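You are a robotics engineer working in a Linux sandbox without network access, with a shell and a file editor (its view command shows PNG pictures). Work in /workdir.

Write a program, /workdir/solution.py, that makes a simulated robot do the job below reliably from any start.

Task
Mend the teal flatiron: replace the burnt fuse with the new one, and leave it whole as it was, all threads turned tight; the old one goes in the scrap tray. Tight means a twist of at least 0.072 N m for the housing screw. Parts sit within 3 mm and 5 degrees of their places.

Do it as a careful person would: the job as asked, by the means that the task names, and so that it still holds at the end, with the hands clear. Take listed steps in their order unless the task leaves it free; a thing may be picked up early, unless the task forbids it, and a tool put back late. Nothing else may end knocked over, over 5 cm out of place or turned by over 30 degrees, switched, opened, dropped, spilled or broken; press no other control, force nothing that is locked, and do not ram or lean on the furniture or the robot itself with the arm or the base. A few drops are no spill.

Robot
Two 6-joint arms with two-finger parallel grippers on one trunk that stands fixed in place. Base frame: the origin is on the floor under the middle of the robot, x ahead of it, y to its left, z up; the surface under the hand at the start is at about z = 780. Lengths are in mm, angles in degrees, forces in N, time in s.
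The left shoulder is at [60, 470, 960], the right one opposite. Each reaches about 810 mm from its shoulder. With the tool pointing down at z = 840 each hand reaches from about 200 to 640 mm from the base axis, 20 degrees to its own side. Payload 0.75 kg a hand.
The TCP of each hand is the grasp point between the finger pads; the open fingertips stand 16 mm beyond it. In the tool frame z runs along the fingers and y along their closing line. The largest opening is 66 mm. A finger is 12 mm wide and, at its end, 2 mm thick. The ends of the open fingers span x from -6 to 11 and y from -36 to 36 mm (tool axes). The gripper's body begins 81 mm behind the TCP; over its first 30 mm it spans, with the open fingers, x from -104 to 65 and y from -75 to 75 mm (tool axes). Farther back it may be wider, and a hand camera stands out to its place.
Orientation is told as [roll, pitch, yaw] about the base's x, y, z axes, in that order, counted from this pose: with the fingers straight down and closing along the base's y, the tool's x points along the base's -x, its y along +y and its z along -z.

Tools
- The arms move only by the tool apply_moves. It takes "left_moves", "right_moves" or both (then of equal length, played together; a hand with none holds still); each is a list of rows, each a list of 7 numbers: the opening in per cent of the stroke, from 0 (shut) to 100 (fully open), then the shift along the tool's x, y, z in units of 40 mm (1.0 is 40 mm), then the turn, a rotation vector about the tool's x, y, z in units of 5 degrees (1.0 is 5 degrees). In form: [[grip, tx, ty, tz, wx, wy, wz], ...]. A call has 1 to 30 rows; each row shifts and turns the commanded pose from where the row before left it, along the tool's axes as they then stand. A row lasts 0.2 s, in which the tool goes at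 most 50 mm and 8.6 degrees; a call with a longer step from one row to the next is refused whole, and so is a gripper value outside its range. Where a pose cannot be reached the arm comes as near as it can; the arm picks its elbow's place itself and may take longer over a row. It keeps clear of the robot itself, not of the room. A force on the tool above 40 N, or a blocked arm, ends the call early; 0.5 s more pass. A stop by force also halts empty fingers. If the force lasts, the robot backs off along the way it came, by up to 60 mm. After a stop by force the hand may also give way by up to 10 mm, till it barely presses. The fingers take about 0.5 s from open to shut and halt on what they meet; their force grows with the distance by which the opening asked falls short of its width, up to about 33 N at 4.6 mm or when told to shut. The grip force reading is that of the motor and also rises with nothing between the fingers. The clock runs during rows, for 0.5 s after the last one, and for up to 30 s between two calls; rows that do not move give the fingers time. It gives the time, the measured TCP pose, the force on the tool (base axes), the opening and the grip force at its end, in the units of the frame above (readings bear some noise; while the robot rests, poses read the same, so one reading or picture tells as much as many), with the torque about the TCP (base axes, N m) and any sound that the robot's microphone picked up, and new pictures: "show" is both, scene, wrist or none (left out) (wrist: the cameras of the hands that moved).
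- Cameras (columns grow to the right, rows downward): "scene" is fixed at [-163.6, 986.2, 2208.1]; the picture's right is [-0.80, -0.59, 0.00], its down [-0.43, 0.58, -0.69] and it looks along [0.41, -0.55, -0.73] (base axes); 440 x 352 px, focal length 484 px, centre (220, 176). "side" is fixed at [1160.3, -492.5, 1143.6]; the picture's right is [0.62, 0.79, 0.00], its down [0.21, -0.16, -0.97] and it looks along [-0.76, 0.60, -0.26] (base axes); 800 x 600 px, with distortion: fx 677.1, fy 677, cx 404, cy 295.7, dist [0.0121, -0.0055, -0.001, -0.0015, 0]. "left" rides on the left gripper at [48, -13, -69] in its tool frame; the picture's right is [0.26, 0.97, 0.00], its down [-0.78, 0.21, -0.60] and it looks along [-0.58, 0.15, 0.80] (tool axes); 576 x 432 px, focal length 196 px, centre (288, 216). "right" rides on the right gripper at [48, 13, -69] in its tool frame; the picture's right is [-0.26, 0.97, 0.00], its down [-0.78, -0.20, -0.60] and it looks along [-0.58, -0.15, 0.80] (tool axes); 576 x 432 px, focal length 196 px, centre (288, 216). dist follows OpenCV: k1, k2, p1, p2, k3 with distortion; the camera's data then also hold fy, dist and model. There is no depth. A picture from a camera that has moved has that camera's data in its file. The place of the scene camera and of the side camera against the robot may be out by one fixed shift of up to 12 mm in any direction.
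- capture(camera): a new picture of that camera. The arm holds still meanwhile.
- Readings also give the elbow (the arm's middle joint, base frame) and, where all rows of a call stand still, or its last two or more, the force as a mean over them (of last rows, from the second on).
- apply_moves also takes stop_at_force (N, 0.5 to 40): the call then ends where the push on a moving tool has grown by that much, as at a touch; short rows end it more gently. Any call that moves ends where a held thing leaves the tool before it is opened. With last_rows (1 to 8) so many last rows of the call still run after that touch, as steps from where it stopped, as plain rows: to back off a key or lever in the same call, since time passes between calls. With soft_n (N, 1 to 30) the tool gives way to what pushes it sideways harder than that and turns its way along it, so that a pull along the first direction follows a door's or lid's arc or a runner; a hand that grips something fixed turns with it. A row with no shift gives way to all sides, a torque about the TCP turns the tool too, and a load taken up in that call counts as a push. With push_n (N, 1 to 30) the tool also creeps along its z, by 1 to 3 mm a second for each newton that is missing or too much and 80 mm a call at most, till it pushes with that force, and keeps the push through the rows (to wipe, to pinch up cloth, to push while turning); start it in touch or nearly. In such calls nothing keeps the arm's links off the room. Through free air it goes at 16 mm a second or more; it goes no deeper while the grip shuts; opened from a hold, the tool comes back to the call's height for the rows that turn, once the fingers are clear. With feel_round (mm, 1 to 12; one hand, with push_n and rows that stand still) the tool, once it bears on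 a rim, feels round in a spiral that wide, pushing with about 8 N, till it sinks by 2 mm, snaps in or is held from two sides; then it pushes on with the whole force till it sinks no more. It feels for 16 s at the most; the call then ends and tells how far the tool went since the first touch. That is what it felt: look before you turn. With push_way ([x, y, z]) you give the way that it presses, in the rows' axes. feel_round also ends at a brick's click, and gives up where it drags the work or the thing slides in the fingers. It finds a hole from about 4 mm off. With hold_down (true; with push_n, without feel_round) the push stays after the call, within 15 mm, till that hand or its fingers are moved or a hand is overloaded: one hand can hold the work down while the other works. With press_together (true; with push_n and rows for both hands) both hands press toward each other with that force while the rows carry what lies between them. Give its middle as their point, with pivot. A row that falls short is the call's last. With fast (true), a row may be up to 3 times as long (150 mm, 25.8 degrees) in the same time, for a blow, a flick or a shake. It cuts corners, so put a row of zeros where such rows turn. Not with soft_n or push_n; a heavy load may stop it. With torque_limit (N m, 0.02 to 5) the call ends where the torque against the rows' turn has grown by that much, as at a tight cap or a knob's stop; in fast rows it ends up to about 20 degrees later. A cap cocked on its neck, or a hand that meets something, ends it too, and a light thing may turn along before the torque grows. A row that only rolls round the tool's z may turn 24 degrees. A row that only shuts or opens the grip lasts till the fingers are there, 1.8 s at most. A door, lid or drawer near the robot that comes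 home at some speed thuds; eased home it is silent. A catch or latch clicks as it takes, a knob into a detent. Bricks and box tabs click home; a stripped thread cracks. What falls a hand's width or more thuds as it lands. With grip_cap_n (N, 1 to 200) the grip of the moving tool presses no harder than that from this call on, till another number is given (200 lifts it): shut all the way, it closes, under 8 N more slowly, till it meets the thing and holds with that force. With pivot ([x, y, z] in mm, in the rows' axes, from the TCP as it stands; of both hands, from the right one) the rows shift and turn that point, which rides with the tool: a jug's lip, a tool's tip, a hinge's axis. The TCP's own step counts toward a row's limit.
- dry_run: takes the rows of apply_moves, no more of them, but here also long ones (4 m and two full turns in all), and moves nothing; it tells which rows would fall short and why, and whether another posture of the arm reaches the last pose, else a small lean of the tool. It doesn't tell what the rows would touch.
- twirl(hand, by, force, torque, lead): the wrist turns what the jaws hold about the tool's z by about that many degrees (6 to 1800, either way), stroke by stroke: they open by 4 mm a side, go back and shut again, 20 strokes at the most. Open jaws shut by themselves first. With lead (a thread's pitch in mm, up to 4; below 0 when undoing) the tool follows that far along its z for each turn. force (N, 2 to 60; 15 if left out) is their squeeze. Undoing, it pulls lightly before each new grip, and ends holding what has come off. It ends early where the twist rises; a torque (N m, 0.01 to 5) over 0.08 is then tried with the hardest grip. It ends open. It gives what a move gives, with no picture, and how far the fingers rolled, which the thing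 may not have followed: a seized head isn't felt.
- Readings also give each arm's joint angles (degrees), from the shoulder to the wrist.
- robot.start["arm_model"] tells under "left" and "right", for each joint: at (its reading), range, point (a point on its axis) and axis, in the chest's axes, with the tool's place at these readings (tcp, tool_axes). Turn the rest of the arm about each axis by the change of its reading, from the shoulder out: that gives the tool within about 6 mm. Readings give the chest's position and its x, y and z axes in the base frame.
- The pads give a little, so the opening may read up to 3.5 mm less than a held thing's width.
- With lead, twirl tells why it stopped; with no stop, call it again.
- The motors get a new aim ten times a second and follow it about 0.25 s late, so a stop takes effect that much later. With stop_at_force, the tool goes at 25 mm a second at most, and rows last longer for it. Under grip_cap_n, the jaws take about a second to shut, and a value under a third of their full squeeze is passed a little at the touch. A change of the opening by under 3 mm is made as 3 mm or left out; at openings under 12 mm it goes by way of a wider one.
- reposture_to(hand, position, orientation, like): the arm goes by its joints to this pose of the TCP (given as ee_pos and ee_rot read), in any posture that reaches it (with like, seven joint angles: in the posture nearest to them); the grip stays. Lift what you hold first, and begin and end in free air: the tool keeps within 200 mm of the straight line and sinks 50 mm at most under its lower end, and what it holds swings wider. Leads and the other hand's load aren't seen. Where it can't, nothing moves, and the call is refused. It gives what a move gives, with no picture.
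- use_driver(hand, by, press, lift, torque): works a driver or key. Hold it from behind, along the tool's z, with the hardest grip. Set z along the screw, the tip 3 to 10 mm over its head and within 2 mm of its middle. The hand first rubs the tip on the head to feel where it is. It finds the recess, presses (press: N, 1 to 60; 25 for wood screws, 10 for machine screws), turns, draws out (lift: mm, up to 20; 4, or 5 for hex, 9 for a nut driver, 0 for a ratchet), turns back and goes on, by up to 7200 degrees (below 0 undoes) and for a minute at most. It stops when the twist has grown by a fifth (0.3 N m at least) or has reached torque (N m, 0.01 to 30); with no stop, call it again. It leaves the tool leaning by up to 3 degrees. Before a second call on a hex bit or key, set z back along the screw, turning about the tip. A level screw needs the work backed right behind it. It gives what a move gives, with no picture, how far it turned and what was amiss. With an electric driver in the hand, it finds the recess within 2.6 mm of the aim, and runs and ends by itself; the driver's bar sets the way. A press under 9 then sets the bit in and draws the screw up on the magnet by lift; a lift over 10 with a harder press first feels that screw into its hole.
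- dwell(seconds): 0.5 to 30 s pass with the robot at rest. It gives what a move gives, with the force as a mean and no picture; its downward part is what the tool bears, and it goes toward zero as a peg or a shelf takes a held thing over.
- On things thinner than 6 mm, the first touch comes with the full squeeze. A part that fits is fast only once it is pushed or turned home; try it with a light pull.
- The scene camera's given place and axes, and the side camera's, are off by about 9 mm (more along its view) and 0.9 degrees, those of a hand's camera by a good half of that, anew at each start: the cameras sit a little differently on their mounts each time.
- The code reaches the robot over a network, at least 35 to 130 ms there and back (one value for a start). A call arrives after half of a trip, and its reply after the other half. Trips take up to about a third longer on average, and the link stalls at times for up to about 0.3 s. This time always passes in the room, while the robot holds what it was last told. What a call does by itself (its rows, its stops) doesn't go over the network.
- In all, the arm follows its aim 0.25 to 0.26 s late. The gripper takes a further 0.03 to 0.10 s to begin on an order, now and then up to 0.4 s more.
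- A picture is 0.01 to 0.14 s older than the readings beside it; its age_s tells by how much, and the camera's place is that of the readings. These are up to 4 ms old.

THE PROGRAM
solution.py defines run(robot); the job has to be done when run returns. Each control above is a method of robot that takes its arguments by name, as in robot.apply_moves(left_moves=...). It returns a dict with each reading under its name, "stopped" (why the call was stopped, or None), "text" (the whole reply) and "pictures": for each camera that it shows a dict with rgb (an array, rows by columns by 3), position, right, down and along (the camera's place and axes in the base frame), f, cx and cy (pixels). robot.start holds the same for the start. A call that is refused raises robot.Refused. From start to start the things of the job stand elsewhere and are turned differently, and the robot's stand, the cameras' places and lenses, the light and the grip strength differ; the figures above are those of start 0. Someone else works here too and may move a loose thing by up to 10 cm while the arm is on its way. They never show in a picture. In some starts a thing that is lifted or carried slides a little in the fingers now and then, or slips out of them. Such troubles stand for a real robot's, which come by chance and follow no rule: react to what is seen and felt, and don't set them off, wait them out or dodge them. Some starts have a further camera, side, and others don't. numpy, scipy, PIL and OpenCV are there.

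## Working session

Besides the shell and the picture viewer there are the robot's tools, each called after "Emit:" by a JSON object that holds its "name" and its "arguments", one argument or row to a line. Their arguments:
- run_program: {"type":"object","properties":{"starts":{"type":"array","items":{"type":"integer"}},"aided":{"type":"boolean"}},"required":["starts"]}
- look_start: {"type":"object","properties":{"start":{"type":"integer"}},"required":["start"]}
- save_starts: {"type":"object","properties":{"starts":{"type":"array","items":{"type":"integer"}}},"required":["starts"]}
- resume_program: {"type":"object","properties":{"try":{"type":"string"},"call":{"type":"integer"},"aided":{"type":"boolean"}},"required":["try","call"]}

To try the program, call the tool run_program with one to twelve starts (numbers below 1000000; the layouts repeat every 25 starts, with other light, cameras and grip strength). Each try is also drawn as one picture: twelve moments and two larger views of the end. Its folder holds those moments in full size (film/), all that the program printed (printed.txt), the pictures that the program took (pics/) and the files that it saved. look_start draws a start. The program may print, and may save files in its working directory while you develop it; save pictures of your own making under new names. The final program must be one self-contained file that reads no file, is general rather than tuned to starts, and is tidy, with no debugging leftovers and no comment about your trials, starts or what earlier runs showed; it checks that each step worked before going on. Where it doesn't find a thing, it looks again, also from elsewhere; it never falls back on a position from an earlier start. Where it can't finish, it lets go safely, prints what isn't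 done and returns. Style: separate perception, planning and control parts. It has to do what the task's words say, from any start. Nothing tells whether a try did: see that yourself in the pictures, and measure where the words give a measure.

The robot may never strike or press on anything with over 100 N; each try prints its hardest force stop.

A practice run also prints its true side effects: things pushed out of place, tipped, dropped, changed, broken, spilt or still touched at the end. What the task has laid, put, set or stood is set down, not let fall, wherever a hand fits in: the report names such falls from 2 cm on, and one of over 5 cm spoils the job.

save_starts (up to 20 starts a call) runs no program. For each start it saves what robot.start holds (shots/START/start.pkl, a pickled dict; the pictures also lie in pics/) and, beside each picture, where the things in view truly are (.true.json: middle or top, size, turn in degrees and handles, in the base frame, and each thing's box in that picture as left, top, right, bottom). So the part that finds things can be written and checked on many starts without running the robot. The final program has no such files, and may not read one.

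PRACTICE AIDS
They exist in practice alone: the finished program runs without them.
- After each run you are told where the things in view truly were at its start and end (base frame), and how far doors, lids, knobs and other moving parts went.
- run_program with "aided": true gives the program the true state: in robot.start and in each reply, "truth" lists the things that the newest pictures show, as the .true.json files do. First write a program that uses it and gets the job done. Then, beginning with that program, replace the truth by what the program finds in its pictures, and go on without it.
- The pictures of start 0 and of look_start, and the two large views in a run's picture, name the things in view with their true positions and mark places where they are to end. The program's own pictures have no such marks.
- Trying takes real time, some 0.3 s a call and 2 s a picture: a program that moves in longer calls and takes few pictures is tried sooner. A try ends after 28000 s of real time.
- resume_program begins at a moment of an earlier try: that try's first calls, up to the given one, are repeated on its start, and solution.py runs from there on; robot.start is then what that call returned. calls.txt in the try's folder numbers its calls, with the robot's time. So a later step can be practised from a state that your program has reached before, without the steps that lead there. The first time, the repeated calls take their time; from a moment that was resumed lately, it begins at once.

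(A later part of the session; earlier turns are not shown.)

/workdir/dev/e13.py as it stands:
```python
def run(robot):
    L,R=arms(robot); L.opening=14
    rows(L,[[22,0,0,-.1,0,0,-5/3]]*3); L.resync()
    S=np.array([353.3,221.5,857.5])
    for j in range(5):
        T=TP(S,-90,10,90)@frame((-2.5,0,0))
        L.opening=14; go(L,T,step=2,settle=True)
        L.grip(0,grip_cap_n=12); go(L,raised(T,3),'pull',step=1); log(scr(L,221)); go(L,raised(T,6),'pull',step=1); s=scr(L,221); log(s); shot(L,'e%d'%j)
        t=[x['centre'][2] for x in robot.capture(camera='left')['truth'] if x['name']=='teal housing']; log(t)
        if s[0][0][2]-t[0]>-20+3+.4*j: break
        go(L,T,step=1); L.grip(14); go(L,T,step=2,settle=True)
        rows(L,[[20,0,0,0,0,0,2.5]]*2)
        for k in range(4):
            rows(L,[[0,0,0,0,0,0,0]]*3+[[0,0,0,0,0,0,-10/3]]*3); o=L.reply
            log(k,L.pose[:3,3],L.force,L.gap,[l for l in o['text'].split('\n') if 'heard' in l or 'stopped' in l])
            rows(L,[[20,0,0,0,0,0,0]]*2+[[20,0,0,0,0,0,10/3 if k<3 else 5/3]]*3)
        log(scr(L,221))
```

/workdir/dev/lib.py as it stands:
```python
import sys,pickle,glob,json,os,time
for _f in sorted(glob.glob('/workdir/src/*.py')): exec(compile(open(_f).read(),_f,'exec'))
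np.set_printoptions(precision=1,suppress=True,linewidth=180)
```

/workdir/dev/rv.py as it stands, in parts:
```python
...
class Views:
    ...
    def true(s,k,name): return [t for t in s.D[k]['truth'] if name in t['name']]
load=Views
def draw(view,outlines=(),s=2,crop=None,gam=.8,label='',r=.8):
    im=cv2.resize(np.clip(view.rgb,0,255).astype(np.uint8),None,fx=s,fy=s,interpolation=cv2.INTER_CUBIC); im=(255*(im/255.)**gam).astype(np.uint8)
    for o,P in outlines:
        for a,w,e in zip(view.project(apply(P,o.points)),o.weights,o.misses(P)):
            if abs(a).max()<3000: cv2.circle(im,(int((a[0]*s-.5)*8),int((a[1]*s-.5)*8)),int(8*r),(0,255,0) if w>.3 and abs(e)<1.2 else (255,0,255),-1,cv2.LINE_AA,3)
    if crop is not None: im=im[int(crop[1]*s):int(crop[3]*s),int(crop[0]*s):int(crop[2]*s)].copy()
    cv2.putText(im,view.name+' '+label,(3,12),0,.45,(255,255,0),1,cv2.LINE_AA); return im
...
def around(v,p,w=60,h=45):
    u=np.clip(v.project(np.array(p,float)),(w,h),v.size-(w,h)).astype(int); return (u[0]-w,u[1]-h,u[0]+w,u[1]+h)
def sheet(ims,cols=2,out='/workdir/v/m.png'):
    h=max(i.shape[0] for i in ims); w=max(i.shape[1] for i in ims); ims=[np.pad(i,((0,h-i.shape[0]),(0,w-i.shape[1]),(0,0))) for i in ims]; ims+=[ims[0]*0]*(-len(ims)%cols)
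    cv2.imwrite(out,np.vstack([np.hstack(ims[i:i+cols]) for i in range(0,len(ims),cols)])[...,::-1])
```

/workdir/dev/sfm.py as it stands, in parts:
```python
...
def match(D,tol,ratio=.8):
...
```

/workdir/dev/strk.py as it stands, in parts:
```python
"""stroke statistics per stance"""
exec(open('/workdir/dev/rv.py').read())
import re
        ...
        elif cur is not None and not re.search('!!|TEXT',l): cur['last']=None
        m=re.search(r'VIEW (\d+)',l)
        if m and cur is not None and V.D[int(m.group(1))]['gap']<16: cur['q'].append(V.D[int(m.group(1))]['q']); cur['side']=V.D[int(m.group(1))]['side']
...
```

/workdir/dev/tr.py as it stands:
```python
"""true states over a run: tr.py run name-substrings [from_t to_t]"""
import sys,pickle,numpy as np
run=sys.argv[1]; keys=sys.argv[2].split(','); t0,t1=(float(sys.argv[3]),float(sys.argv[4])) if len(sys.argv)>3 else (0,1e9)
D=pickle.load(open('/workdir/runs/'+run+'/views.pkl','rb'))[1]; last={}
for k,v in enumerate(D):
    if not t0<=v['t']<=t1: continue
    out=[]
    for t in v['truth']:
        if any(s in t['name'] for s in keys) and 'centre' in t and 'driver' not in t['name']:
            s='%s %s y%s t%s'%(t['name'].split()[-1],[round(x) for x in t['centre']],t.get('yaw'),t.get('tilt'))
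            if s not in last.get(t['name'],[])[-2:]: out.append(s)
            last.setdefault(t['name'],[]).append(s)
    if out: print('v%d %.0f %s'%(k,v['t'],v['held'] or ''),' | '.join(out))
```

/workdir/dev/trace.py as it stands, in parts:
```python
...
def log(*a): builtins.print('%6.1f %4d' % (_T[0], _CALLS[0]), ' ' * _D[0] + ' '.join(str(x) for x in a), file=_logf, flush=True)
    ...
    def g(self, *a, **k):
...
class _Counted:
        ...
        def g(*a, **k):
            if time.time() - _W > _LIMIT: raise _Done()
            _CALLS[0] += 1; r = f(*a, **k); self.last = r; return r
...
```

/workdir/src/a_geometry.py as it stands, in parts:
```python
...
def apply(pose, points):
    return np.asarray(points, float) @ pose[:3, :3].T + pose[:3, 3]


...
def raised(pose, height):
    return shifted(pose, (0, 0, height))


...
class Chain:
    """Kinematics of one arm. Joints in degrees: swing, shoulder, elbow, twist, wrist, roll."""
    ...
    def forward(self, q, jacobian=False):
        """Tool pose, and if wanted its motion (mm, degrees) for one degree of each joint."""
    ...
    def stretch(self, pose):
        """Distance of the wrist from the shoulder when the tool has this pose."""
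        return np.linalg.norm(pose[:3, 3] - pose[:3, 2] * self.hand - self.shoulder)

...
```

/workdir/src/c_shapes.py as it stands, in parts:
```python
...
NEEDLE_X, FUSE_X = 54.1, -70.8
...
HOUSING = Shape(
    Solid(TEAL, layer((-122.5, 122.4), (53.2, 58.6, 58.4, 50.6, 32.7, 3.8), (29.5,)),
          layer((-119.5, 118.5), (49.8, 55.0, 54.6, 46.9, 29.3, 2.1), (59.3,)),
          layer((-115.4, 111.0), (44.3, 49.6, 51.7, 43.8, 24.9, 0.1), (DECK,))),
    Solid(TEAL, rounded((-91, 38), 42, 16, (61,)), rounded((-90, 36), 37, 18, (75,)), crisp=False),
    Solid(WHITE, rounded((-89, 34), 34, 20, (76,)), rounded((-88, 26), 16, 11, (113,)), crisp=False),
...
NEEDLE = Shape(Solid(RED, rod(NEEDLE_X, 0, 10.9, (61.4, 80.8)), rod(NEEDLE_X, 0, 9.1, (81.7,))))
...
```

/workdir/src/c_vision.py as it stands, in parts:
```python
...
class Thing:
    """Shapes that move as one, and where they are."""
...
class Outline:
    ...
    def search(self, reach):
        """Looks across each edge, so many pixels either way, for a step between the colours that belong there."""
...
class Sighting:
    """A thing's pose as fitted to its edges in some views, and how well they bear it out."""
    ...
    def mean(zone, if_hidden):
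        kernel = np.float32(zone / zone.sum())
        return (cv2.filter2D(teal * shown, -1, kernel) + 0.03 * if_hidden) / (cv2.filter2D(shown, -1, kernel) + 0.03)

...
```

```bash
cd /workdir && n=$(grep -n "== x housing" runs/061_start160/log.txt | head -1 | cut -d: -f1); tail -n +$n runs/061_start160/log.txt | grep -v "sight\|resync\|VIEW\|cands" | awk '$1>2500' | cut -c1-200 | head -90
```

```text
2506.6 1360 <travel left [349.   17.2 969.1] e[ 0.3  0.7 -3.2  0.5  0.4 -0.1] F[-0.8  3.2 -3.7] tz -0.010 gap 29.4 
2506.6 1360 >insert housing [41,[54.10,0,16]] [0. 0. 0.] y-0.0 t0.0 [0. 0. 0.]
2506.6 1361  <weigh_up [-0.7 -0.1 -0.7 -0.1 -0.6 -0.2] F[-0.8  3.2 -3.7] 
2520.0 1374   <settle [349.6  13.6 956.6] e[ 0.6 -1.6  1.  -0.9 -0.7  0.2] F[ 0.5 -0.7 -3.2] tz 0.011 gap 29.4 focus e[ 1.6 -3.3 -0.2 -0.9 -0.7  0.2] 
2521.0 1375  <thread [349.5  13.2 946.4] e[ 0.8 -2.6 -6.3 -0.2 -0.2  0.1] F[-1.3  1.6 -2.7] tz -0.010 gap 29.4 focus e[ 1.1 -2.9 -6.5 -0.2 -0.2  0.1] 
2521.9 1376  <sink [-1.13,False] [349.2  14.9 940.5] e[ 0.6 -0.9 -1.1  0.7  0.3  0.2] F[-0.2 -1.1 -1. ] tz -0.020 gap 29.4 
2521.9 1377   <weigh_up [ 0.  -0.   0.1  0.   0.  -0. ] F[-0.2 -1.1 -1. ] 
2521.9 1377  <needle_hangs True 
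2521.9 1377 >insert housing [7.70,[-13.45,0,50]] [0. 0. 0.] y-0.0 t0.0 [0. 0. 0.]
2521.9 1378  <weigh_up [-0.1  0.   0.  -0.  -0.   0. ] F[-0.2 -1.1 -1. ] 
2530.0 1385   <settle [348.4  13.7 924.6] e[-0.6 -1.6  2.2 -0.4  0.7 -0.1] F[-3.8 -3.3 12.5] tz -0.067 gap 29.4 focus e[-1.5 -2.1  2.1 -0.4  0.7 -0.1] 
2530.9 1386  <thread [348.7  12.4 923.8] e[-0.  -3.3  4.4 -0.3  0.8 -0.3] F[-1.7  1.5  5.2] tz 0.008 gap 29.4 focus e[-1.  -3.7  4.3 -0.3  0.8 -0.3] 
2531.9 1387  <sink [11.97,True] [348.2  12.3 923.7] e[-0.4 -3.4 12.  -0.1  0.6 -0.2] F[ 1.  -4.2  9.5] tz 0.062 gap 29.4 
2533.9 1389 >insert housing [7.70,[-13.45,0,50]] [0. 0. 0.] y-0.0 t0.0 [0. 0. 0.]
2533.9 1390  <weigh_up [-0.1  0.   0.4  0.6  5.7 -0.3] F[  5.4 -12.2  -2.9] 
2545.8 1402   <settle [349.2  13.5 922.7] e[ 0.2 -1.6 -0.1  1.3  0.4 -0.2] F[ 0.2 -2.   6.5] tz 0.101 gap 29.4 focus e[-0.2  0.   0.1  1.3  0.4 -0.2] 
2546.8 1403  <thread [349.5  12.8 922.6] e[ 0.9 -2.8  2.8  1.3  0.4 -0.2] F[-4.5  6.2  4.5] tz 0.057 gap 29.4 focus e[ 0.4 -1.1  3.   1.3  0.4 -0.2] 
2549.7 1406  <sink [10.06,True] [348.7  13.8 922.2] e[ 0.  -1.8 10.1  0.7 -0.  -0.1] F[0.7 0.2 9.6] tz 0.036 gap 29.4 
2551.7 1408 >insert housing [7.70,[-13.45,0,50]] [0. 0. 0.] y-0.0 t0.0 [-0.6  0.5  0. ]
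2551.7 1409  <weigh_up [ 0.6 -0.   0.1  0.5  3.9  0.2] F[ 5.8 -9.7 -1.9] 
2563.9 1421   <settle [349.4  14.  922.9] e[ 0.9 -2.2  0.   1.5  0.8 -0.3] F[-2.3  1.4  7.1] tz 0.012 gap 29.4 focus e[ 0.  -0.3  0.2  1.5  0.8 -0.3] 
2564.9 1422  <thread [349.6  13.9 922.9] e[ 1.5 -2.8  3.1  1.5  0.7 -0.3] F[-1.8  3.2  7.9] tz 0.032 gap 29.4 focus e[ 0.6 -0.8  3.3  1.5  0.7 -0.3] 
2573.9 1431  <sink [9.44,True] [348.2  15.4 921.6] e[ 0.  -1.3  9.4 -0.1  0.1 -0. ] F[-2.5 -1.1  9. ] tz 0.009 gap 29.4 
2575.8 1433 >insert housing [7.70,[-13.45,0,50]] [0. 0. 0.] y-0.0 t0.0 [ 0.1 -1.1  0. ]
2575.8 1434  <weigh_up [ 1.1 -0.1 -0.1  0.4  4.4  0.3] F[ 0.7 -5.3 -6.6] 
2587.7 1446   <settle [349.4  14.3 922.1] e[ 0.2 -1.5 -0.6  1.3  0.3  0. ] F[-0.8 -1.  -4.4] tz 0.091 gap 29.4 focus e[-0.2  0.2 -0.5  1.3  0.3  0. ] 
2588.7 1447  <thread [349.5  14.2 921.2] e[ 0.6 -2.   1.4  1.3  0.4  0. ] F[-1.5  2.7  3.1] tz 0.050 gap 29.4 focus e[ 0.2 -0.3  1.6  1.3  0.4  0. ] 
2592.6 1451  <sink [8.33,True] [348.7  14.6 920.4] e[-0.2 -1.6  8.3  0.  -0.4 -0.1] F[-1.1  0.6  9.5] tz 0.013 gap 29.4 
2594.8 1453 >insert housing [7.70,[-13.45,0,50]] [0. 0. 0.] y-0.0 t0.0 [0.8 1.  0. ]
2594.8 1454  <weigh_up [ 0.4  0.  -0.2  0.1  4.   0.2] F[-0.4  0.1 -5.3] 
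2605.9 1465   <settle [350.4  18.  921.6] e[ 0.5 -0.3 -1.   0.2  0.4 -0.1] F[-1.8  2.  -0.3] tz 0.064 gap 29.4 focus e[-0.  -0.  -0.9  0.2  0.4 -0.1] 
2606.8 1466  <thread [350.   16.9 919.9] e[ 0.4 -1.9  0.4  0.3  0.4 -0.3] F[-3.   3.5  4. ] tz 0.107 gap 29.4 focus e[-0.1 -1.5  0.4  0.3  0.4 -0.3] 
2608.9 1468  <sink [7.76,True] [350.2  17.  919.7] e[ 0.6 -1.8  7.8  0.3  0.4 -0.4] F[ 0.6 -0.7  8.6] tz 0.090 gap 29.4 
2611.1 1470 >insert housing [7.70,[-13.45,0,50]] [0. 0. 0.] y-0.0 t0.0 [-1.5 -0.3  0. ]
2611.1 1471  <weigh_up [-0.3  0.   0.   0.   2.2 -0. ] F[  5.2 -10.   -5.8] 
2623.1 1483   <settle [348.7  15.4 921.8] e[ 1.  -1.3 -0.9  1.1  0.5  0.3] F[ 0.7 -1.7 -3.5] tz 0.002 gap 29.4 focus e[ 0.3  0.1 -0.7  1.1  0.5  0.3] 
2624.0 1484  <thread [349.   15.7 920.5] e[ 1.7 -1.5  0.8  1.4  0.6  0.1] F[-5.   8.2  5.9] tz 0.138 gap 29.4 focus e[0.9 0.2 1.  1.4 0.6 0.1] 
2625.9 1486  <sink [6.40,True] [347.6  16.7 918.3] e[ 0.3 -0.4  6.4  0.3  0.1 -0.1] F[ 1.8 -2.3 11.7] tz 0.187 gap 29.4 
2628.1 1488 >insert housing [7.70,[-13.45,0,50]] [0. 0. 0.] y-0.0 t0.0 [ 1.4 -0.9  0. ]
2628.1 1489  <weigh_up [ 0.6 -0.1 -0.1  0.   3.   0.2] F[ 1.6 -0.9 -5. ] 
2640.2 1501   <settle [351.4  14.8 922.4] e[ 0.8 -1.8 -0.1  1.7  1.2  0.1] F[ 1.4 -1.5 -3.4] tz 0.024 gap 29.4 focus e[-0.7  0.3  0.1  1.7  1.2  0.1] 
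2641.2 1502  <thread [351.6  15.  920.9] e[ 1.3 -2.1  1.4  1.8  1.2 -0. ] F[-2.   3.1  3.6] tz 0.004 gap 29.4 focus e[-0.2  0.2  1.6  1.8  1.2 -0. ] 
2647.2 1508  <sink [6.65,True] [350.7  16.  918.4] e[ 0.4 -1.2  6.7  0.8  0.6 -0.3] F[-1.6  3.8  9.1] tz 0.120 gap 29.4 
2649.3 1510 >insert housing [7.70,[-13.45,0,50]] [0. 0. 0.] y-0.0 t0.0 [-0.5  1.8  0. ]
2649.3 1511  <weigh_up [ 0.1 -0.  -0.1 -0.1  1.3  0.1] F[ 3.6 -4.6 -3.4] 
2661.3 1523   <settle [349.5  17.8 921.1] e[ 0.8 -1.7 -1.3  1.1  1.  -0.3] F[ 0.1  0.4 -0.7] tz -0.008 gap 29.4 focus e[-0.5 -0.4 -1.2  1.1  1.  -0.3] 
2662.2 1524  <thread [349.6  17.8 917.7] e[ 1.2 -2.2 -1.7  1.3  1.3 -0.1] F[-2.7  3.7  4.1] tz 0.022 gap 29.4 focus e[-0.4 -0.5 -1.5  1.3  1.3 -0.1] 
2668.0 1530  <sink [4.00,True] [349.   18.5 915.7] e[ 0.7 -1.5  4.   0.3  0.  -0.1] F[-1.2  1.  10. ] tz 0.199 gap 29.4 
2670.4 1532 >insert housing [7.70,[-13.45,0,50]] [0. 0. 0.] y-0.0 t0.0 [-0.9 -1.8  0. ]
2670.4 1533  <weigh_up [ 0.  -0.  -0.   0.   1.6  0. ] F[ 0.3  0.3 -4.9] 
2682.4 1545   <settle [349.2  15.1 922.4] e[ 0.9 -0.9  0.1  0.3  0.3 -0.4] F[ 1.8 -1.7 -3.7] tz 0.008 gap 29.4 focus e[ 0.5 -0.6  0.1  0.3  0.3 -0.4] 
2683.4 1546  <thread [348.5  15.9 918.4] e[ 0.5 -0.6 -1.   0.6  0.6 -0.3] F[ 0.6 -0.3  5.2] tz 0.019 gap 29.4 focus e[-0.2  0.2 -0.9  0.6  0.6 -0.3] 
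2685.3 1548  <sink [6.10,True] [349.6  14.9 917.8] e[ 1.7 -1.6  6.1  0.4  0.5 -0.1] F[-2.2  4.7  8.1] tz 0.003 gap 29.4 
2687.6 1550 >insert housing [7.70,[-13.45,0,50]] [0. 0. 0.] y-0.0 t0.0 [2.  0.7 0. ]
2687.6 1551  <weigh_up [ 0.1  0.   0.  -0.  -1.   0. ] F[ 3.3 -4.4 -3. ] 
2699.5 1563   <settle [350.2  18.9 922.1] e[-1.   0.3 -0.2 -0.7 -0.4 -0.3] F[ 2.1 -2.9 -3.1] tz 0.027 gap 29.4 focus e[-0.4 -0.6 -0.3 -0.7 -0.4 -0.3] 
2700.5 1564  <thread [350.6  19.  917.7] e[-0.3 -0.  -1.7 -0.1 -0.   0. ] F[-3.4  5.1  3.7] tz -0.077 gap 29.4 focus e[-0.2 -0.1 -1.7 -0.1 -0.   0. ] 
2702.4 1566  <sink [5.99,True] [350.6  18.4 917.7] e[-0.2 -0.7  6.  -0.3 -0.   0. ] F[-3.1  5.  10.2] tz -0.102 gap 29.4 
2704.6 1568 >insert housing [7.70,[-13.45,0,50]] [0. 0. 0.] y-0.0 t0.0 [-2.1  0.9  0. ]
2704.6 1569  <weigh_up [ 0.  -0.  -0.  -0.  -0.3 -0.1] F[ 0.3 -0.4 -4.8] 
2706.9 1571   <settle [347.7  18.1 921.7] e[ 0.5 -0.6 -0.6  0.3  0.3  0.1] F[-2.1  3.3 -2.2] tz -0.002 gap 29.4 focus e[ 0.1 -0.3 -0.6  0.3  0.3  0.1] 
2707.8 1572  <thread [347.3  18.6 916.6] e[ 0.4 -0.7 -2.7  0.8  0.6  0.2] F[1.  0.5 0.3] tz -0.040 gap 29.4 focus e[-0.3  0.3 -2.7  0.8  0.6  0.2] 
2712.7 1577  <sink [1.66,True] [348.4  17.7 913.3] e[ 1.6 -1.5  1.7  0.9  0.3 -0.2] F[-3.   6.2  8.2] tz 0.206 gap 29.4 
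2712.7 1577 >release
2715.0 1579  <grip [46,3] [348.3  18.  913.5]  F[-1.1  1.3 -1. ] tz 0.024 gap 46.3 
2717.3 1581  <back_off [348.2  19.4 960.1]  F[-1.1  1.  -2. ] tz 0.001 gap 46.3 
2719.9 1583  <travel left [350.3  17.  958.7] e[ 1.9 -0.6  0.4 -0.1 -0.3 -0. ] F[ 0.8 -0.2 -1.4] tz 0.004 gap 46.3 
2719.9 1584 <locate iron [348.5  29.  857.3] [348.5  36.8 790.6] y89.2 t0.1 
2719.9 1585 TRUE housing [354, 36, 876] y89.0 t1 | screw [355, -70, 856] y-121.0 t29 | screw [357, 119, 857] y-138.0 t27 | soleplate [355, 23, 822] y89.0 t0
2719.9 1585 <recover  
2719.9 1585 == turn the nose screw tight wall 4256
2719.9 1585 >stand_over nose
2719.9 1585  <stance stance(left nose lean 16 to 0 sw 22.5) 
2728.9 1588   <travel left [349.1 120.9 947.5] e[-0.7 -0.4 -1.6 -0.  -0.2 -0. ] F[-0.4  0.  -0.7] tz 0.017 gap 30.4 
2728.9 1589  <locate iron [348.4  28.5 856.9] [348.4  36.1 790.2] y88.9 t0.1 
2732.7 1591  TEXT stops so far: 1, the hardest at 42 N
2732.7 1591  TEXT stopped in row 6 (left hand): the force on the tool passed its limit at 42 N (the readings are from after the stop); the commanded pose is now the measured one
2732.7 1591  !! [] stopped in row 6 (left hand): the force on the tool passed its limit at 42 N (the readings are from after the stop); the commanded pose is now the measured one F [-2.4  3.6  6.2]
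2733.4 1592  TEXT stops so far: 1, the hardest at 42 N
2733.4 1592  ** Mishap stopped in row 6 (left hand): the force on the tool passed its limit at 42 N (the readings are from after the stop); the commanded pose is now the measured one
2733.4 1592 <recover  
2733.4 1592 == turn the nose screw tight wall 4270
2733.4 1592 >stand_over nose
2733.4 1592  <stance stance(left nose lean 16 to 0 sw 22.5) 
2735.3 1593    TEXT stops so far: 1, the hardest at 42 N
2736.1 1594    TEXT stops so far: 1, the hardest at 42 N
2736.1 1594   <travel left [351.1 121.5 945.1] e[ 0.9  0.8 -3.4  0.4  0.2  0.2] F[-0.7  1.2 -1.4] tz -0.024 gap 30.4 
2736.1 1595   seek iron False
2736.1 1595   >search iron [348.4  28.5 856.9]
2743.4 1596     TEXT stops so far: 1, the hardest at 42 N
```

```bash
cd /workdir && python dev/tr.py 061_start160 skirt,tank,fuse,needle 1500 2725 | sed 's/y[-0-9.]* //g' | cut -c1-190 | tail -42; grep -n "== x\|\*\*" runs/061_start160/log.txt | awk '$2>1500 || $1 ~ /:[12][0-9][0-9][0-9]/' | cut -c1-100 | head -20
```

```text
v83 1513  skirt [355, 40, 818] t0 | tank [455, 38, 822] t19 | fuse [460, -78, 800] t0 | needle [414, 361, 826] t1
v86 1560 tank tank [353, 232, 856] t1
v87 1573  tank [353, 231, 806] t0
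v94 1639  skirt [355, 39, 837] t9
v100 1692 skirt skirt [502, 84, 862] t1 | fuse [355, -31, 812] t0
v101 1702  skirt [503, 81, 812] t0
v105 1751 burnt fuse fuse [428, -254, 851] t1
v106 1764  fuse [427, -254, 804] t0
v109 1805  fuse [443, -71, 800] t0
v114 1870 new fuse fuse [352, -31, 847] t1
v115 1888  fuse [354, -31, 812] t0
v118 1934  skirt [496, 86, 812] t0
v123 1997 skirt skirt [353, 38, 884] t0
v124 2023  skirt [355, 39, 818] t0 | fuse [354, -32, 812] t0
v128 2067  skirt [355, 40, 818] t0
v134 2124 skirt skirt [502, 74, 858] t1 | fuse [355, -31, 812] t0
v135 2136  skirt [503, 71, 812] t0
v138 2161 skirt skirt [357, 41, 882] t0
v139 2182  skirt [355, 40, 818] t0 | fuse [354, -31, 812] t0
v142 2216  tank [355, 228, 806] t0
v147 2256 tank tank [353, 26, 878] t1
v148 2280  skirt [355, 39, 818] t0 | tank [356, 25, 835] t0 | fuse [355, -31, 812] t0
v152 2319  skirt [354, 40, 818] t0 | tank [354, 26, 835] t0 | fuse [354, -32, 812] t0
v158 2369 tank skirt [354, 41, 818] t0 | tank [340, 231, 852] t0 | fuse [354, -31, 812] t0
v159 2382  tank [343, 231, 806] t0
v162 2403 tank tank [353, 28, 880] t1
v163 2431  skirt [355, 39, 818] t0 | tank [355, 25, 835] t0
v166 2466  needle [412, 362, 826] t1
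v171 2507 housing needle [354, 92, 899] t1
v172 2522 housing needle [354, 92, 881] t10
v174 2534 housing skirt [355, 40, 818] t0 | tank [355, 26, 835] t0 | needle [352, 94, 875] t37
v175 2552 housing skirt [354, 40, 818] t0 | tank [355, 26, 835] t0 | needle [352, 96, 875] t36
v176 2576 housing skirt [354, 40, 818] t0 | tank [354, 27, 835] t0 | fuse [353, -31, 812] t0 | needle [351, 96, 876] t34 | fuse [426, -254, 804] t0
v177 2595 housing tank [354, 26, 835] t0 | fuse [353, -32, 812] t0 | needle [351, 98, 882] t34
v178 2611 housing skirt [354, 40, 818] t1 | tank [354, 27, 835] t1 | fuse [353, -31, 812] t1 | needle [348, 99, 876] t35
v179 2628 housing tank [354, 27, 835] t0 | fuse [353, -31, 812] t0 | needle [347, 98, 880] t35
v180 2649 housing skirt [355, 38, 818] t0 | tank [356, 25, 835] t0 | fuse [354, -33, 812] t0 | needle [349, 98, 879] t36
v181 2670 housing skirt [355, 40, 818] t0 | tank [355, 27, 835] t0 | needle [345, 103, 884] t36
v182 2688 housing needle [343, 100, 881] t37
v183 2705 housing skirt [355, 39, 818] t0 | tank [355, 25, 835] t0 | fuse [354, -33, 812] t0 | needle [347, 101, 881] t37
v184 2720  skirt [355, 38, 818] t0 | needle [344, 102, 874] t39
556:1384.1  602  ** Mishap the fingers do not get the rear screw
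597:1440.0  641 == x tank 88.0939326075829 wall 2712
623:1479.2  669    ** Mishap the tank slipped from the fingers
692:1572.8  721 == x skirt 92.85111543998568 wall 2844
702:1603.8  735 ** Mishap no room for the skirt
729:1632.6  756    ** Mishap the skirt slipped from the fingers
796:1702.5  801 == x burnt fuse 0 wall 2979
834:1764.5  841 == x new fuse 66.74264395705201 wall 3043
857:1801.1  861   ** Mishap the new fuse slipped from the fingers
930:1888.3  911 == x skirt 77.88623292099052 wall 3176
954:1928.3  937   ** Mishap the skirt slipped from the fingers
1023:2023.3  997 == x skirt 73.38376214362412 wall 3305
1049:2061.2 1028    ** Mishap the skirt slipped from the fingers
1115:2135.8 1076 == x skirt 0 wall 3414
1151:2182.1 1115 == x tank 80.62482410621124 wall 3469
1174:2210.9 1139   ** Mishap the tank slipped from the fingers
1241:2279.7 1190 == x tank 56.46161837824762 wall 3563
1267:2313.3 1215    ** Mishap the tank slipped from the fingers
1333:2381.9 1264 == x tank 0 wall 3666
1368:2430.9 1310 == x housing 72.7909407202126 wall 3720
```

```bash
cd /workdir && cat > dev/t_nh.py <<'EOF'
exec(open('/workdir/dev/rv.py').read())
import re
ims=[]
for run in sorted(glob.glob('/workdir/runs/058_*')+glob.glob('/workdir/runs/061_*')):
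    L=open(run+'/log.txt').read().splitlines(); V=None
    for i,l in enumerate(L):
        if '<needle_hangs' in l:
            k=[int(m.group(1)) for x in L[max(0,i-5):i] for m in [re.search(r'VIEW (\d+)',x)] if m][-1]
            th=[x for x in L[max(0,i-12):i] if '<thread' in x][-1]
            V=V or load(run.split('/')[-1]); v=V[k]; H=[t for t in v.bench.loose if t.name=='housing'][0]
            housing=Thing([HOUSING],H.pose)
            down,up=(Sighting([v],Thing([NEEDLE],raised(housing.pose,rise)),[housing],(1.5,1.5,1.5,2,2,.1)) for rise in (0,9))
            n=V.true(k,'needle')[0]; h=V.true(k,'teal housing')[0]
            print(run[-12:],k,l.split()[-1],'down %.2f n%d up %.2f n%d'%(down.quality,down.count,up.quality,up.count),'needle rel',n['centre'][2]-h['centre'][2]+33,'t',n['tilt'],th[th.index('focus'):])
            ims.append(draw(v,[],s=2,crop=around(v,apply(H.pose,(NEEDLE_X,0,75)),70,55)))
sheet(ims,5)
EOF
python dev/t_nh.py
```

```text
058_start125 85 True down 0.00 n0 up 0.00 n0 needle rel 1.0 t 1 focus e[-2.   0.6 -5.7  0.7  0.4  0.1] 
058_start127 99 True down 0.04 n3 up 0.24 n3 needle rel 1.0 t 2 focus e[-0.9  1.4 -5.8  1.   0.5  0.1] 
058_start129 87 True down 0.54 n7 up 0.47 n7 needle rel 1.0 t 2 focus e[-1.   2.7 -8.   1.3  0.5  0.1] 
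058_start130 103 True down 0.70 n14 up 0.40 n14 needle rel 0.0 t 1 focus e[ 0.1  0.1 -3.7  0.6  0.2 -0.1] 
058_start133 110 True down 0.37 n5 up 0.33 n5 needle rel 0.0 t 1 focus e[-1.4  0.7 -9.6  1.   0.8 -0. ] 
058_start135 89 True down 0.54 n10 up 0.53 n10 needle rel 0.0 t 3 focus e[ 1.  -0.9 -6.7  1.1  0.8  0.2] 
058_start147 110 True down 0.63 n14 up 0.50 n11 needle rel 1.0 t 1 focus e[-1.7  1.4 -4.2  0.6  0.8 -0.2] 
061_start154 153 True down 0.00 n0 up 0.00 n0 needle rel 1.0 t 1 focus e[-0.5  1.9 -5.1  0.8  0.6  0. ] 
061_start158 213 True down 0.00 n0 up 0.00 n0 needle rel 0.0 t 0 focus e[-2.1  2.5 -4.9  0.4  0.8  0. ] 
061_start160 172 True down 0.35 n12 up 0.55 n16 needle rel 11.0 t 10 focus e[ 1.1 -2.9 -6.5 -0.2 -0.2  0.1] 
061_start162 72 True down 0.72 n17 up 0.41 n17 needle rel 0.0 t 1 focus e[-0.8  0.3 -3.8  0.4  0.7 -0. ] 
061_start162 143 True down 0.68 n14 up 0.46 n17 needle rel 2.0 t 2 focus e[-0.8  0.9 -4.1  0.7  0.6  0.1] 
061_start162 189 True down 0.65 n13 up 0.50 n13 needle rel 1.0 t 1 focus e[-1.8  1.5 -4.8  0.6  0.8  0.2] 
061_start162 247 True down 0.74 n22 up 0.51 n19 needle rel 0.0 t 1 focus e[-0.   0.2 -4.9  0.9  0.6 -0. ] 
061_start166 147 True down 0.46 n10 up 0.35 n11 needle rel 0.0 t 1 focus e[-1.5  3.1 -5.4  1.   0.6 -0.1] 
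061_start172 158 True down 0.62 n13 up 0.62 n14 needle rel 0.0 t 2 focus e[-1.3  0.6 -5.2  0.5  1.  -0. ] 
061_start172 175 True down 0.06 n12 up 0.09 n13 needle rel 16.0 t 8 focus e[-0.7  0.6 -5.8  0.9  1.   0. ] 
```

View /workdir/v/m.png

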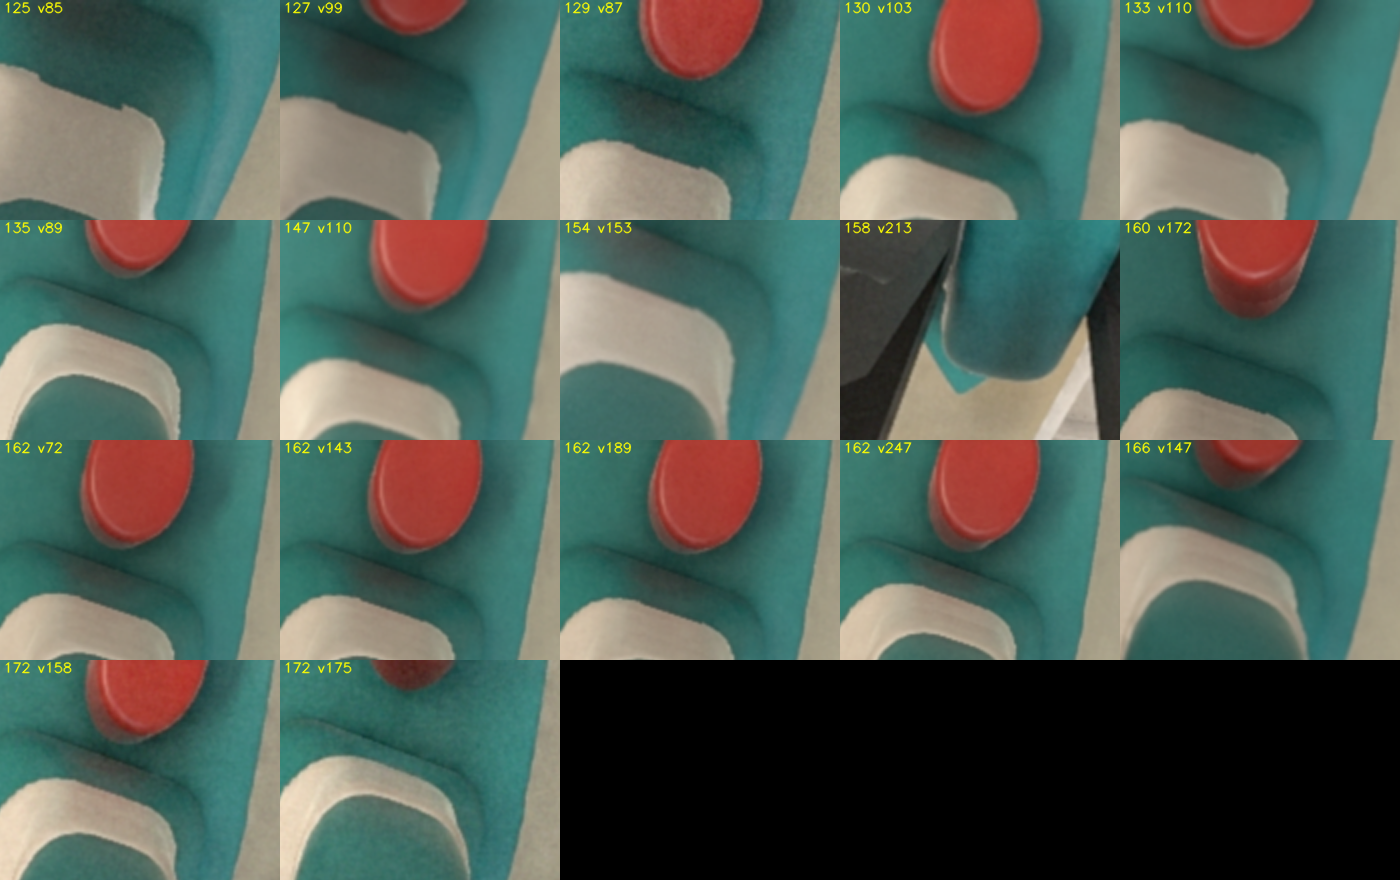

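```bash
cd /workdir; cat > dev/t_mv.py <<'EOF'
exec(open('/workdir/dev/rv.py').read())
np.set_printoptions(precision=2,suppress=True,linewidth=200)
run,a,b=sys.argv[1],int(sys.argv[2]),int(sys.argv[3])
M=pickle.load(open('/workdir/runs/%s/moves.pkl'%run,'rb')); V=load(run); c=V[len(V)-1].calibration
for call,side,q0,c0,n,q1,c1,F,aim in M:
    if a<=call<=b: print(call,'dcmd',c1-c0,'dq',q1-q0,'err',None if aim is None else q1-aim,'lead',(c1-q1)[1:5], 'st %.0f'%c.chain.stretch(c.chain.forward(q1)))
EOF
python dev/t_mv.py 061_start160 1361 1376; cat runs/058_*/log.txt runs/061_*/log.txt | grep -A4 ">insert" | grep "<settle" | python -c "
import sys,re,numpy as np
E=np.array([[float(x) for x in re.search(r'focus e\[(.*?)\]',l).group(1).split()] for l in sys.stdin if 'focus' in l]); r=np.hypot(E[:,0],E[:,1]); print(len(r),np.percentile(r,[50,75,90,95,99]).round(2))"
```

```text
1362 dcmd [-0.41 -0.02  1.95  0.62 -2.11 -0.43] dq [-0.24  0.08  1.39  0.48 -1.68 -0.22] err None lead [-1.62  0.57  0.11 -0.71] st 577
1363 dcmd [-0.04  1.94  0.    0.   -0.17  0.  ] dq [-0.08  1.04  0.6   0.1  -0.55 -0.  ] err [-0.03  0.97 -0.33  0.08  0.39  0.04] lead [-0.72 -0.03  0.02 -0.33] st 576
1364 dcmd [ 0.   -2.61  0.    0.   -0.1   0.  ] dq [-0.01 -0.    0.11  0.02 -0.06 -0.01] err [-0.04  0.96 -0.22  0.11  0.32  0.03] lead [-3.32 -0.14 -0.01 -0.36] st 576
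1365 dcmd [ 0.   -0.65  0.    0.   -0.13 -0.1 ] dq [-0.05 -0.51 -0.04 -0.1  -0.02 -0.02] err [-0.09  0.45 -0.26  0.01  0.31  0.01] lead [-3.47 -0.11  0.09 -0.48] st 576
1366 dcmd [ 0.26 -0.24  0.    0.   -0.09  0.  ] dq [ 0.   -0.04 -0.17  0.17  0.04 -0.24] err [-0.09  0.41 -0.43  0.17  0.35 -0.23] lead [-3.66  0.06 -0.07 -0.62] st 576
1367 dcmd [ 0.   -0.14  0.    0.    0.    0.22] dq [ 0.04 -0.49  0.   -0.09 -0.13 -0.03] err [-0.05 -0.08 -0.43  0.08  0.23 -0.26] lead [-3.31  0.06  0.02 -0.49] st 576
1368 dcmd [0.   3.42 0.   0.   0.   0.1 ] dq [-0.03  0.02  1.26  0.13 -0.73  0.02] err [-0.08 -0.06  0.84  0.21 -0.5  -0.24] lead [ 0.1  -1.2  -0.11  0.24] st 574
1369 dcmd [ 0.   -3.09  0.    0.   -0.68  0.  ] dq [ 0.07 -0.01 -0.08 -0.02 -0.48 -0.02] err [-0.01 -0.06  0.76  0.19 -0.98 -0.26] lead [-2.99 -1.12 -0.09  0.03] st 574
1370 dcmd [-0.28 -0.3   0.    0.    0.5   0.13] dq [-0.03 -0.16 -0.04 -0.04  0.24  0.24] err [-0.04 -0.22  0.72  0.15 -0.74 -0.02] lead [-3.12 -1.08 -0.05  0.29] st 574
1371 dcmd [-0.04 -0.15  0.    0.    0.16  0.  ] dq [ 0.   -0.04 -0.04  0.03  0.24  0.  ] err [-0.04 -0.27  0.68  0.18 -0.5  -0.02] lead [-3.23 -1.04 -0.08  0.2 ] st 574
1372 dcmd [-0.06 -0.1   0.    0.    0.    0.  ] dq [-0.   -0.43 -0.2  -0.12  0.05  0.25] err [-0.04 -0.7   0.47  0.06 -0.45  0.23] lead [-2.9  -0.84  0.04  0.16] st 575
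1373 dcmd [ 0.    3.09  0.    0.    0.   -0.32] dq [-0.01 -0.    1.2   0.04 -0.51 -0.01] err [-0.05 -0.7   1.67  0.1  -0.96  0.21] lead [ 0.2  -2.04  0.    0.67] st 573
1374 dcmd [ 0.   -3.04  0.    0.   -1.27 -0.23] dq [-0.03  0.02 -0.63  0.02 -0.51 -0.47] err [-0.09 -0.68  1.04  0.12 -1.47 -0.26] lead [-2.87 -1.41 -0.02 -0.09] st 574
1375 dcmd [ 0.2   3.24  1.11 -0.01  0.02  0.12] dq [-0.01  1.01  0.13 -0.02 -0.28 -0.01] err None lead [-0.63 -0.43 -0.01  0.2 ] st 573
1376 dcmd [0.15 0.71 0.   0.   0.33 0.  ] dq [0.07 0.57 0.09 0.01 0.3  0.04] err [-0.04  1.1  -1.42  0.12  1.05 -0.21] lead [-0.5  -0.53 -0.02  0.23] st 573Traceback (most recent call last):
  File "<string>", line 3, in <module>
    E=np.array([[float(x) for x in re.search(r'focus e\[(.*?)\]',l).group(1).split()] for l in sys.stdin if 'focus' in l]); r=np.hypot(E[:,0],E[:,1]); print(len(r),np.percentile(r,[50,75,90,95,99]).round(2))
                                                                                                                                       ~^^^^^
IndexError: too many indices for array: array is 1-dimensional, but 2 were indexed
```

```bash
cd /workdir && cat > dev/t_th.py <<'EOF'
import sys,re,glob,numpy as np
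R={}
for f in sorted(glob.glob('/workdir/runs/%s*/log.txt'%sys.argv[1])+glob.glob('/workdir/runs/%s*/log.txt'%sys.argv[2])):
    L=open(f).read().splitlines(); key=None
    for i,l in enumerate(L):
        m=re.search(r'>insert (.*?) \[([\d.]+)',l)
        if m: key=m.group(1)+' '+m.group(2); c0=int(l[6:11]) if l[6]==' ' else int(l.split()[1])
        if '<thread' in l and key:
            s=[x for x in L[i-3:i] if '<settle' in x][-1]; g=lambda x:np.array([float(y) for y in re.search(r'focus e\[(.*?)\]',x).group(1).split()])
            R.setdefault(key,[]).append((np.hypot(*g(s)[:2]),g(s)[2],np.hypot(*g(l)[:2]),g(l)[2],int(re.match(r'\s*[\d.]+\s+(\d+)',s).group(1))-c0))
for k,v in R.items():
    v=np.array(v); print(k,len(v),'settle r',np.percentile(v[:,0],[50,75,90,100]).round(1),'calls',np.percentile(v[:,4],[50,90]),'end r',np.percentile(v[:,2],[50,90]).round(1),'end z',np.percentile(v[:,3],[10,50,90]).round(1))
EOF
python dev/t_th.py 058 061
```

```text
new fuse 3 114 settle r [0.3 0.9 1.4 2.5] calls [12. 14.] end r [0.7 1.8] end z [-0.3  1.1  1.5]
skirt 32 20 settle r [0.3 1.1 2.2 3.6] calls [10. 14.] end r [0.9 2.2] end z [-5.1 -1.5 -0.7]
tank 15 13 settle r [0.3 0.4 0.7 1.7] calls [10. 14.] end r [1. 2.] end z [-6.2 -3.8 -1.8]
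housing 41 17 settle r [0.6 0.8 2.4 3.7] calls [14. 14.] end r [1.7 3.2] end z [-7.2 -5.2 -4. ]
housing 7.70 29 settle r [0.3 0.7 1.1 2.6] calls [13. 14.] end r [0.9 1.5] end z [-5.6 -2.7  2. ]
heel rest 20 6 settle r [0.3 0.3 1.  1.6] calls [ 8. 14.] end r [0.8 2.1] end z [-3.4 -2.5 -1.8]
```

```bash
cd /workdir && python - <<'EOF'
exec(open('/workdir/dev/rv.py').read())
np.set_printoptions(precision=2,suppress=True,linewidth=200)
rows=[]
for run in sorted(glob.glob('/workdir/runs/058_*')+glob.glob('/workdir/runs/061_*')):
    M=pickle.load(open(run+'/moves.pkl','rb')); V=load(run.split('/')[-1]); ch={s:Chain(V.model[s],np.array([0,0,960.])) for s in ('left','right')}
    for call,side,q0,c0,n,q1,c1,F,aim in M:
        d=c1-c0
        if aim is not None and abs(d[2])<1e-6 and abs(F[2])<7:
            rows.append((ch[side].stretch(ch[side].forward(q0)),d[1],(q1-q0)[1],(q1-q0)[2],(c0-q0)[2],(q1-q0)[4],d[4]))
R=np.array(rows); print(len(R))
for lo,hi in ((300,500),(500,550),(550,570),(570,600)):
    for a,b in ((-9,-2),(-2,-.8),(-.8,.8),(.8,2),(2,9)):
        s=R[(R[:,0]>lo)&(R[:,0]<=hi)&(R[:,1]>a)&(R[:,1]<=b)]
        if len(s)>3: print(lo,hi,'dsh',a,b,'n',len(s),'elbow dq mean %.2f sd %.2f'%(s[:,3].mean(),s[:,3].std()),'p5/95',np.percentile(s[:,3],[5,95]))
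EOF
```

```text
9071
300 500 dsh -9 -2 n 74 elbow dq mean -0.01 sd 0.15 p5/95 [-0.26  0.18]
300 500 dsh -2 -0.8 n 22 elbow dq mean 0.02 sd 0.16 p5/95 [-0.22  0.3 ]
300 500 dsh -0.8 0.8 n 2086 elbow dq mean 0.00 sd 0.08 p5/95 [-0.11  0.14]
300 500 dsh 0.8 2 n 193 elbow dq mean 0.03 sd 0.09 p5/95 [-0.07  0.2 ]
300 500 dsh 2 9 n 270 elbow dq mean 0.07 sd 0.18 p5/95 [-0.13  0.43]
500 550 dsh -9 -2 n 236 elbow dq mean 0.03 sd 0.20 p5/95 [-0.3   0.42]
500 550 dsh -2 -0.8 n 11 elbow dq mean 0.04 sd 0.20 p5/95 [-0.16  0.39]
500 550 dsh -0.8 0.8 n 1611 elbow dq mean 0.01 sd 0.13 p5/95 [-0.2   0.22]
500 550 dsh 0.8 2 n 61 elbow dq mean 0.08 sd 0.16 p5/95 [-0.04  0.37]
500 550 dsh 2 9 n 306 elbow dq mean 0.08 sd 0.23 p5/95 [-0.19  0.5 ]
550 570 dsh -9 -2 n 305 elbow dq mean -0.06 sd 0.23 p5/95 [-0.52  0.27]
550 570 dsh -2 -0.8 n 4 elbow dq mean -0.03 sd 0.19 p5/95 [-0.29  0.12]
550 570 dsh -0.8 0.8 n 1316 elbow dq mean -0.00 sd 0.19 p5/95 [-0.29  0.32]
550 570 dsh 0.8 2 n 32 elbow dq mean 0.13 sd 0.36 p5/95 [-0.41  0.69]
550 570 dsh 2 9 n 372 elbow dq mean 0.15 sd 0.26 p5/95 [-0.17  0.63]
570 600 dsh -9 -2 n 335 elbow dq mean -0.14 sd 0.42 p5/95 [-0.89  0.5 ]
570 600 dsh -2 -0.8 n 4 elbow dq mean 0.03 sd 0.09 p5/95 [-0.06  0.14]
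570 600 dsh -0.8 0.8 n 1266 elbow dq mean -0.03 sd 0.31 p5/95 [-0.54  0.48]
570 600 dsh 0.8 2 n 64 elbow dq mean 0.12 sd 0.41 p5/95 [-0.5   0.83]
570 600 dsh 2 9 n 498 elbow dq mean 0.19 sd 0.45 p5/95 [-0.45  0.97]
```

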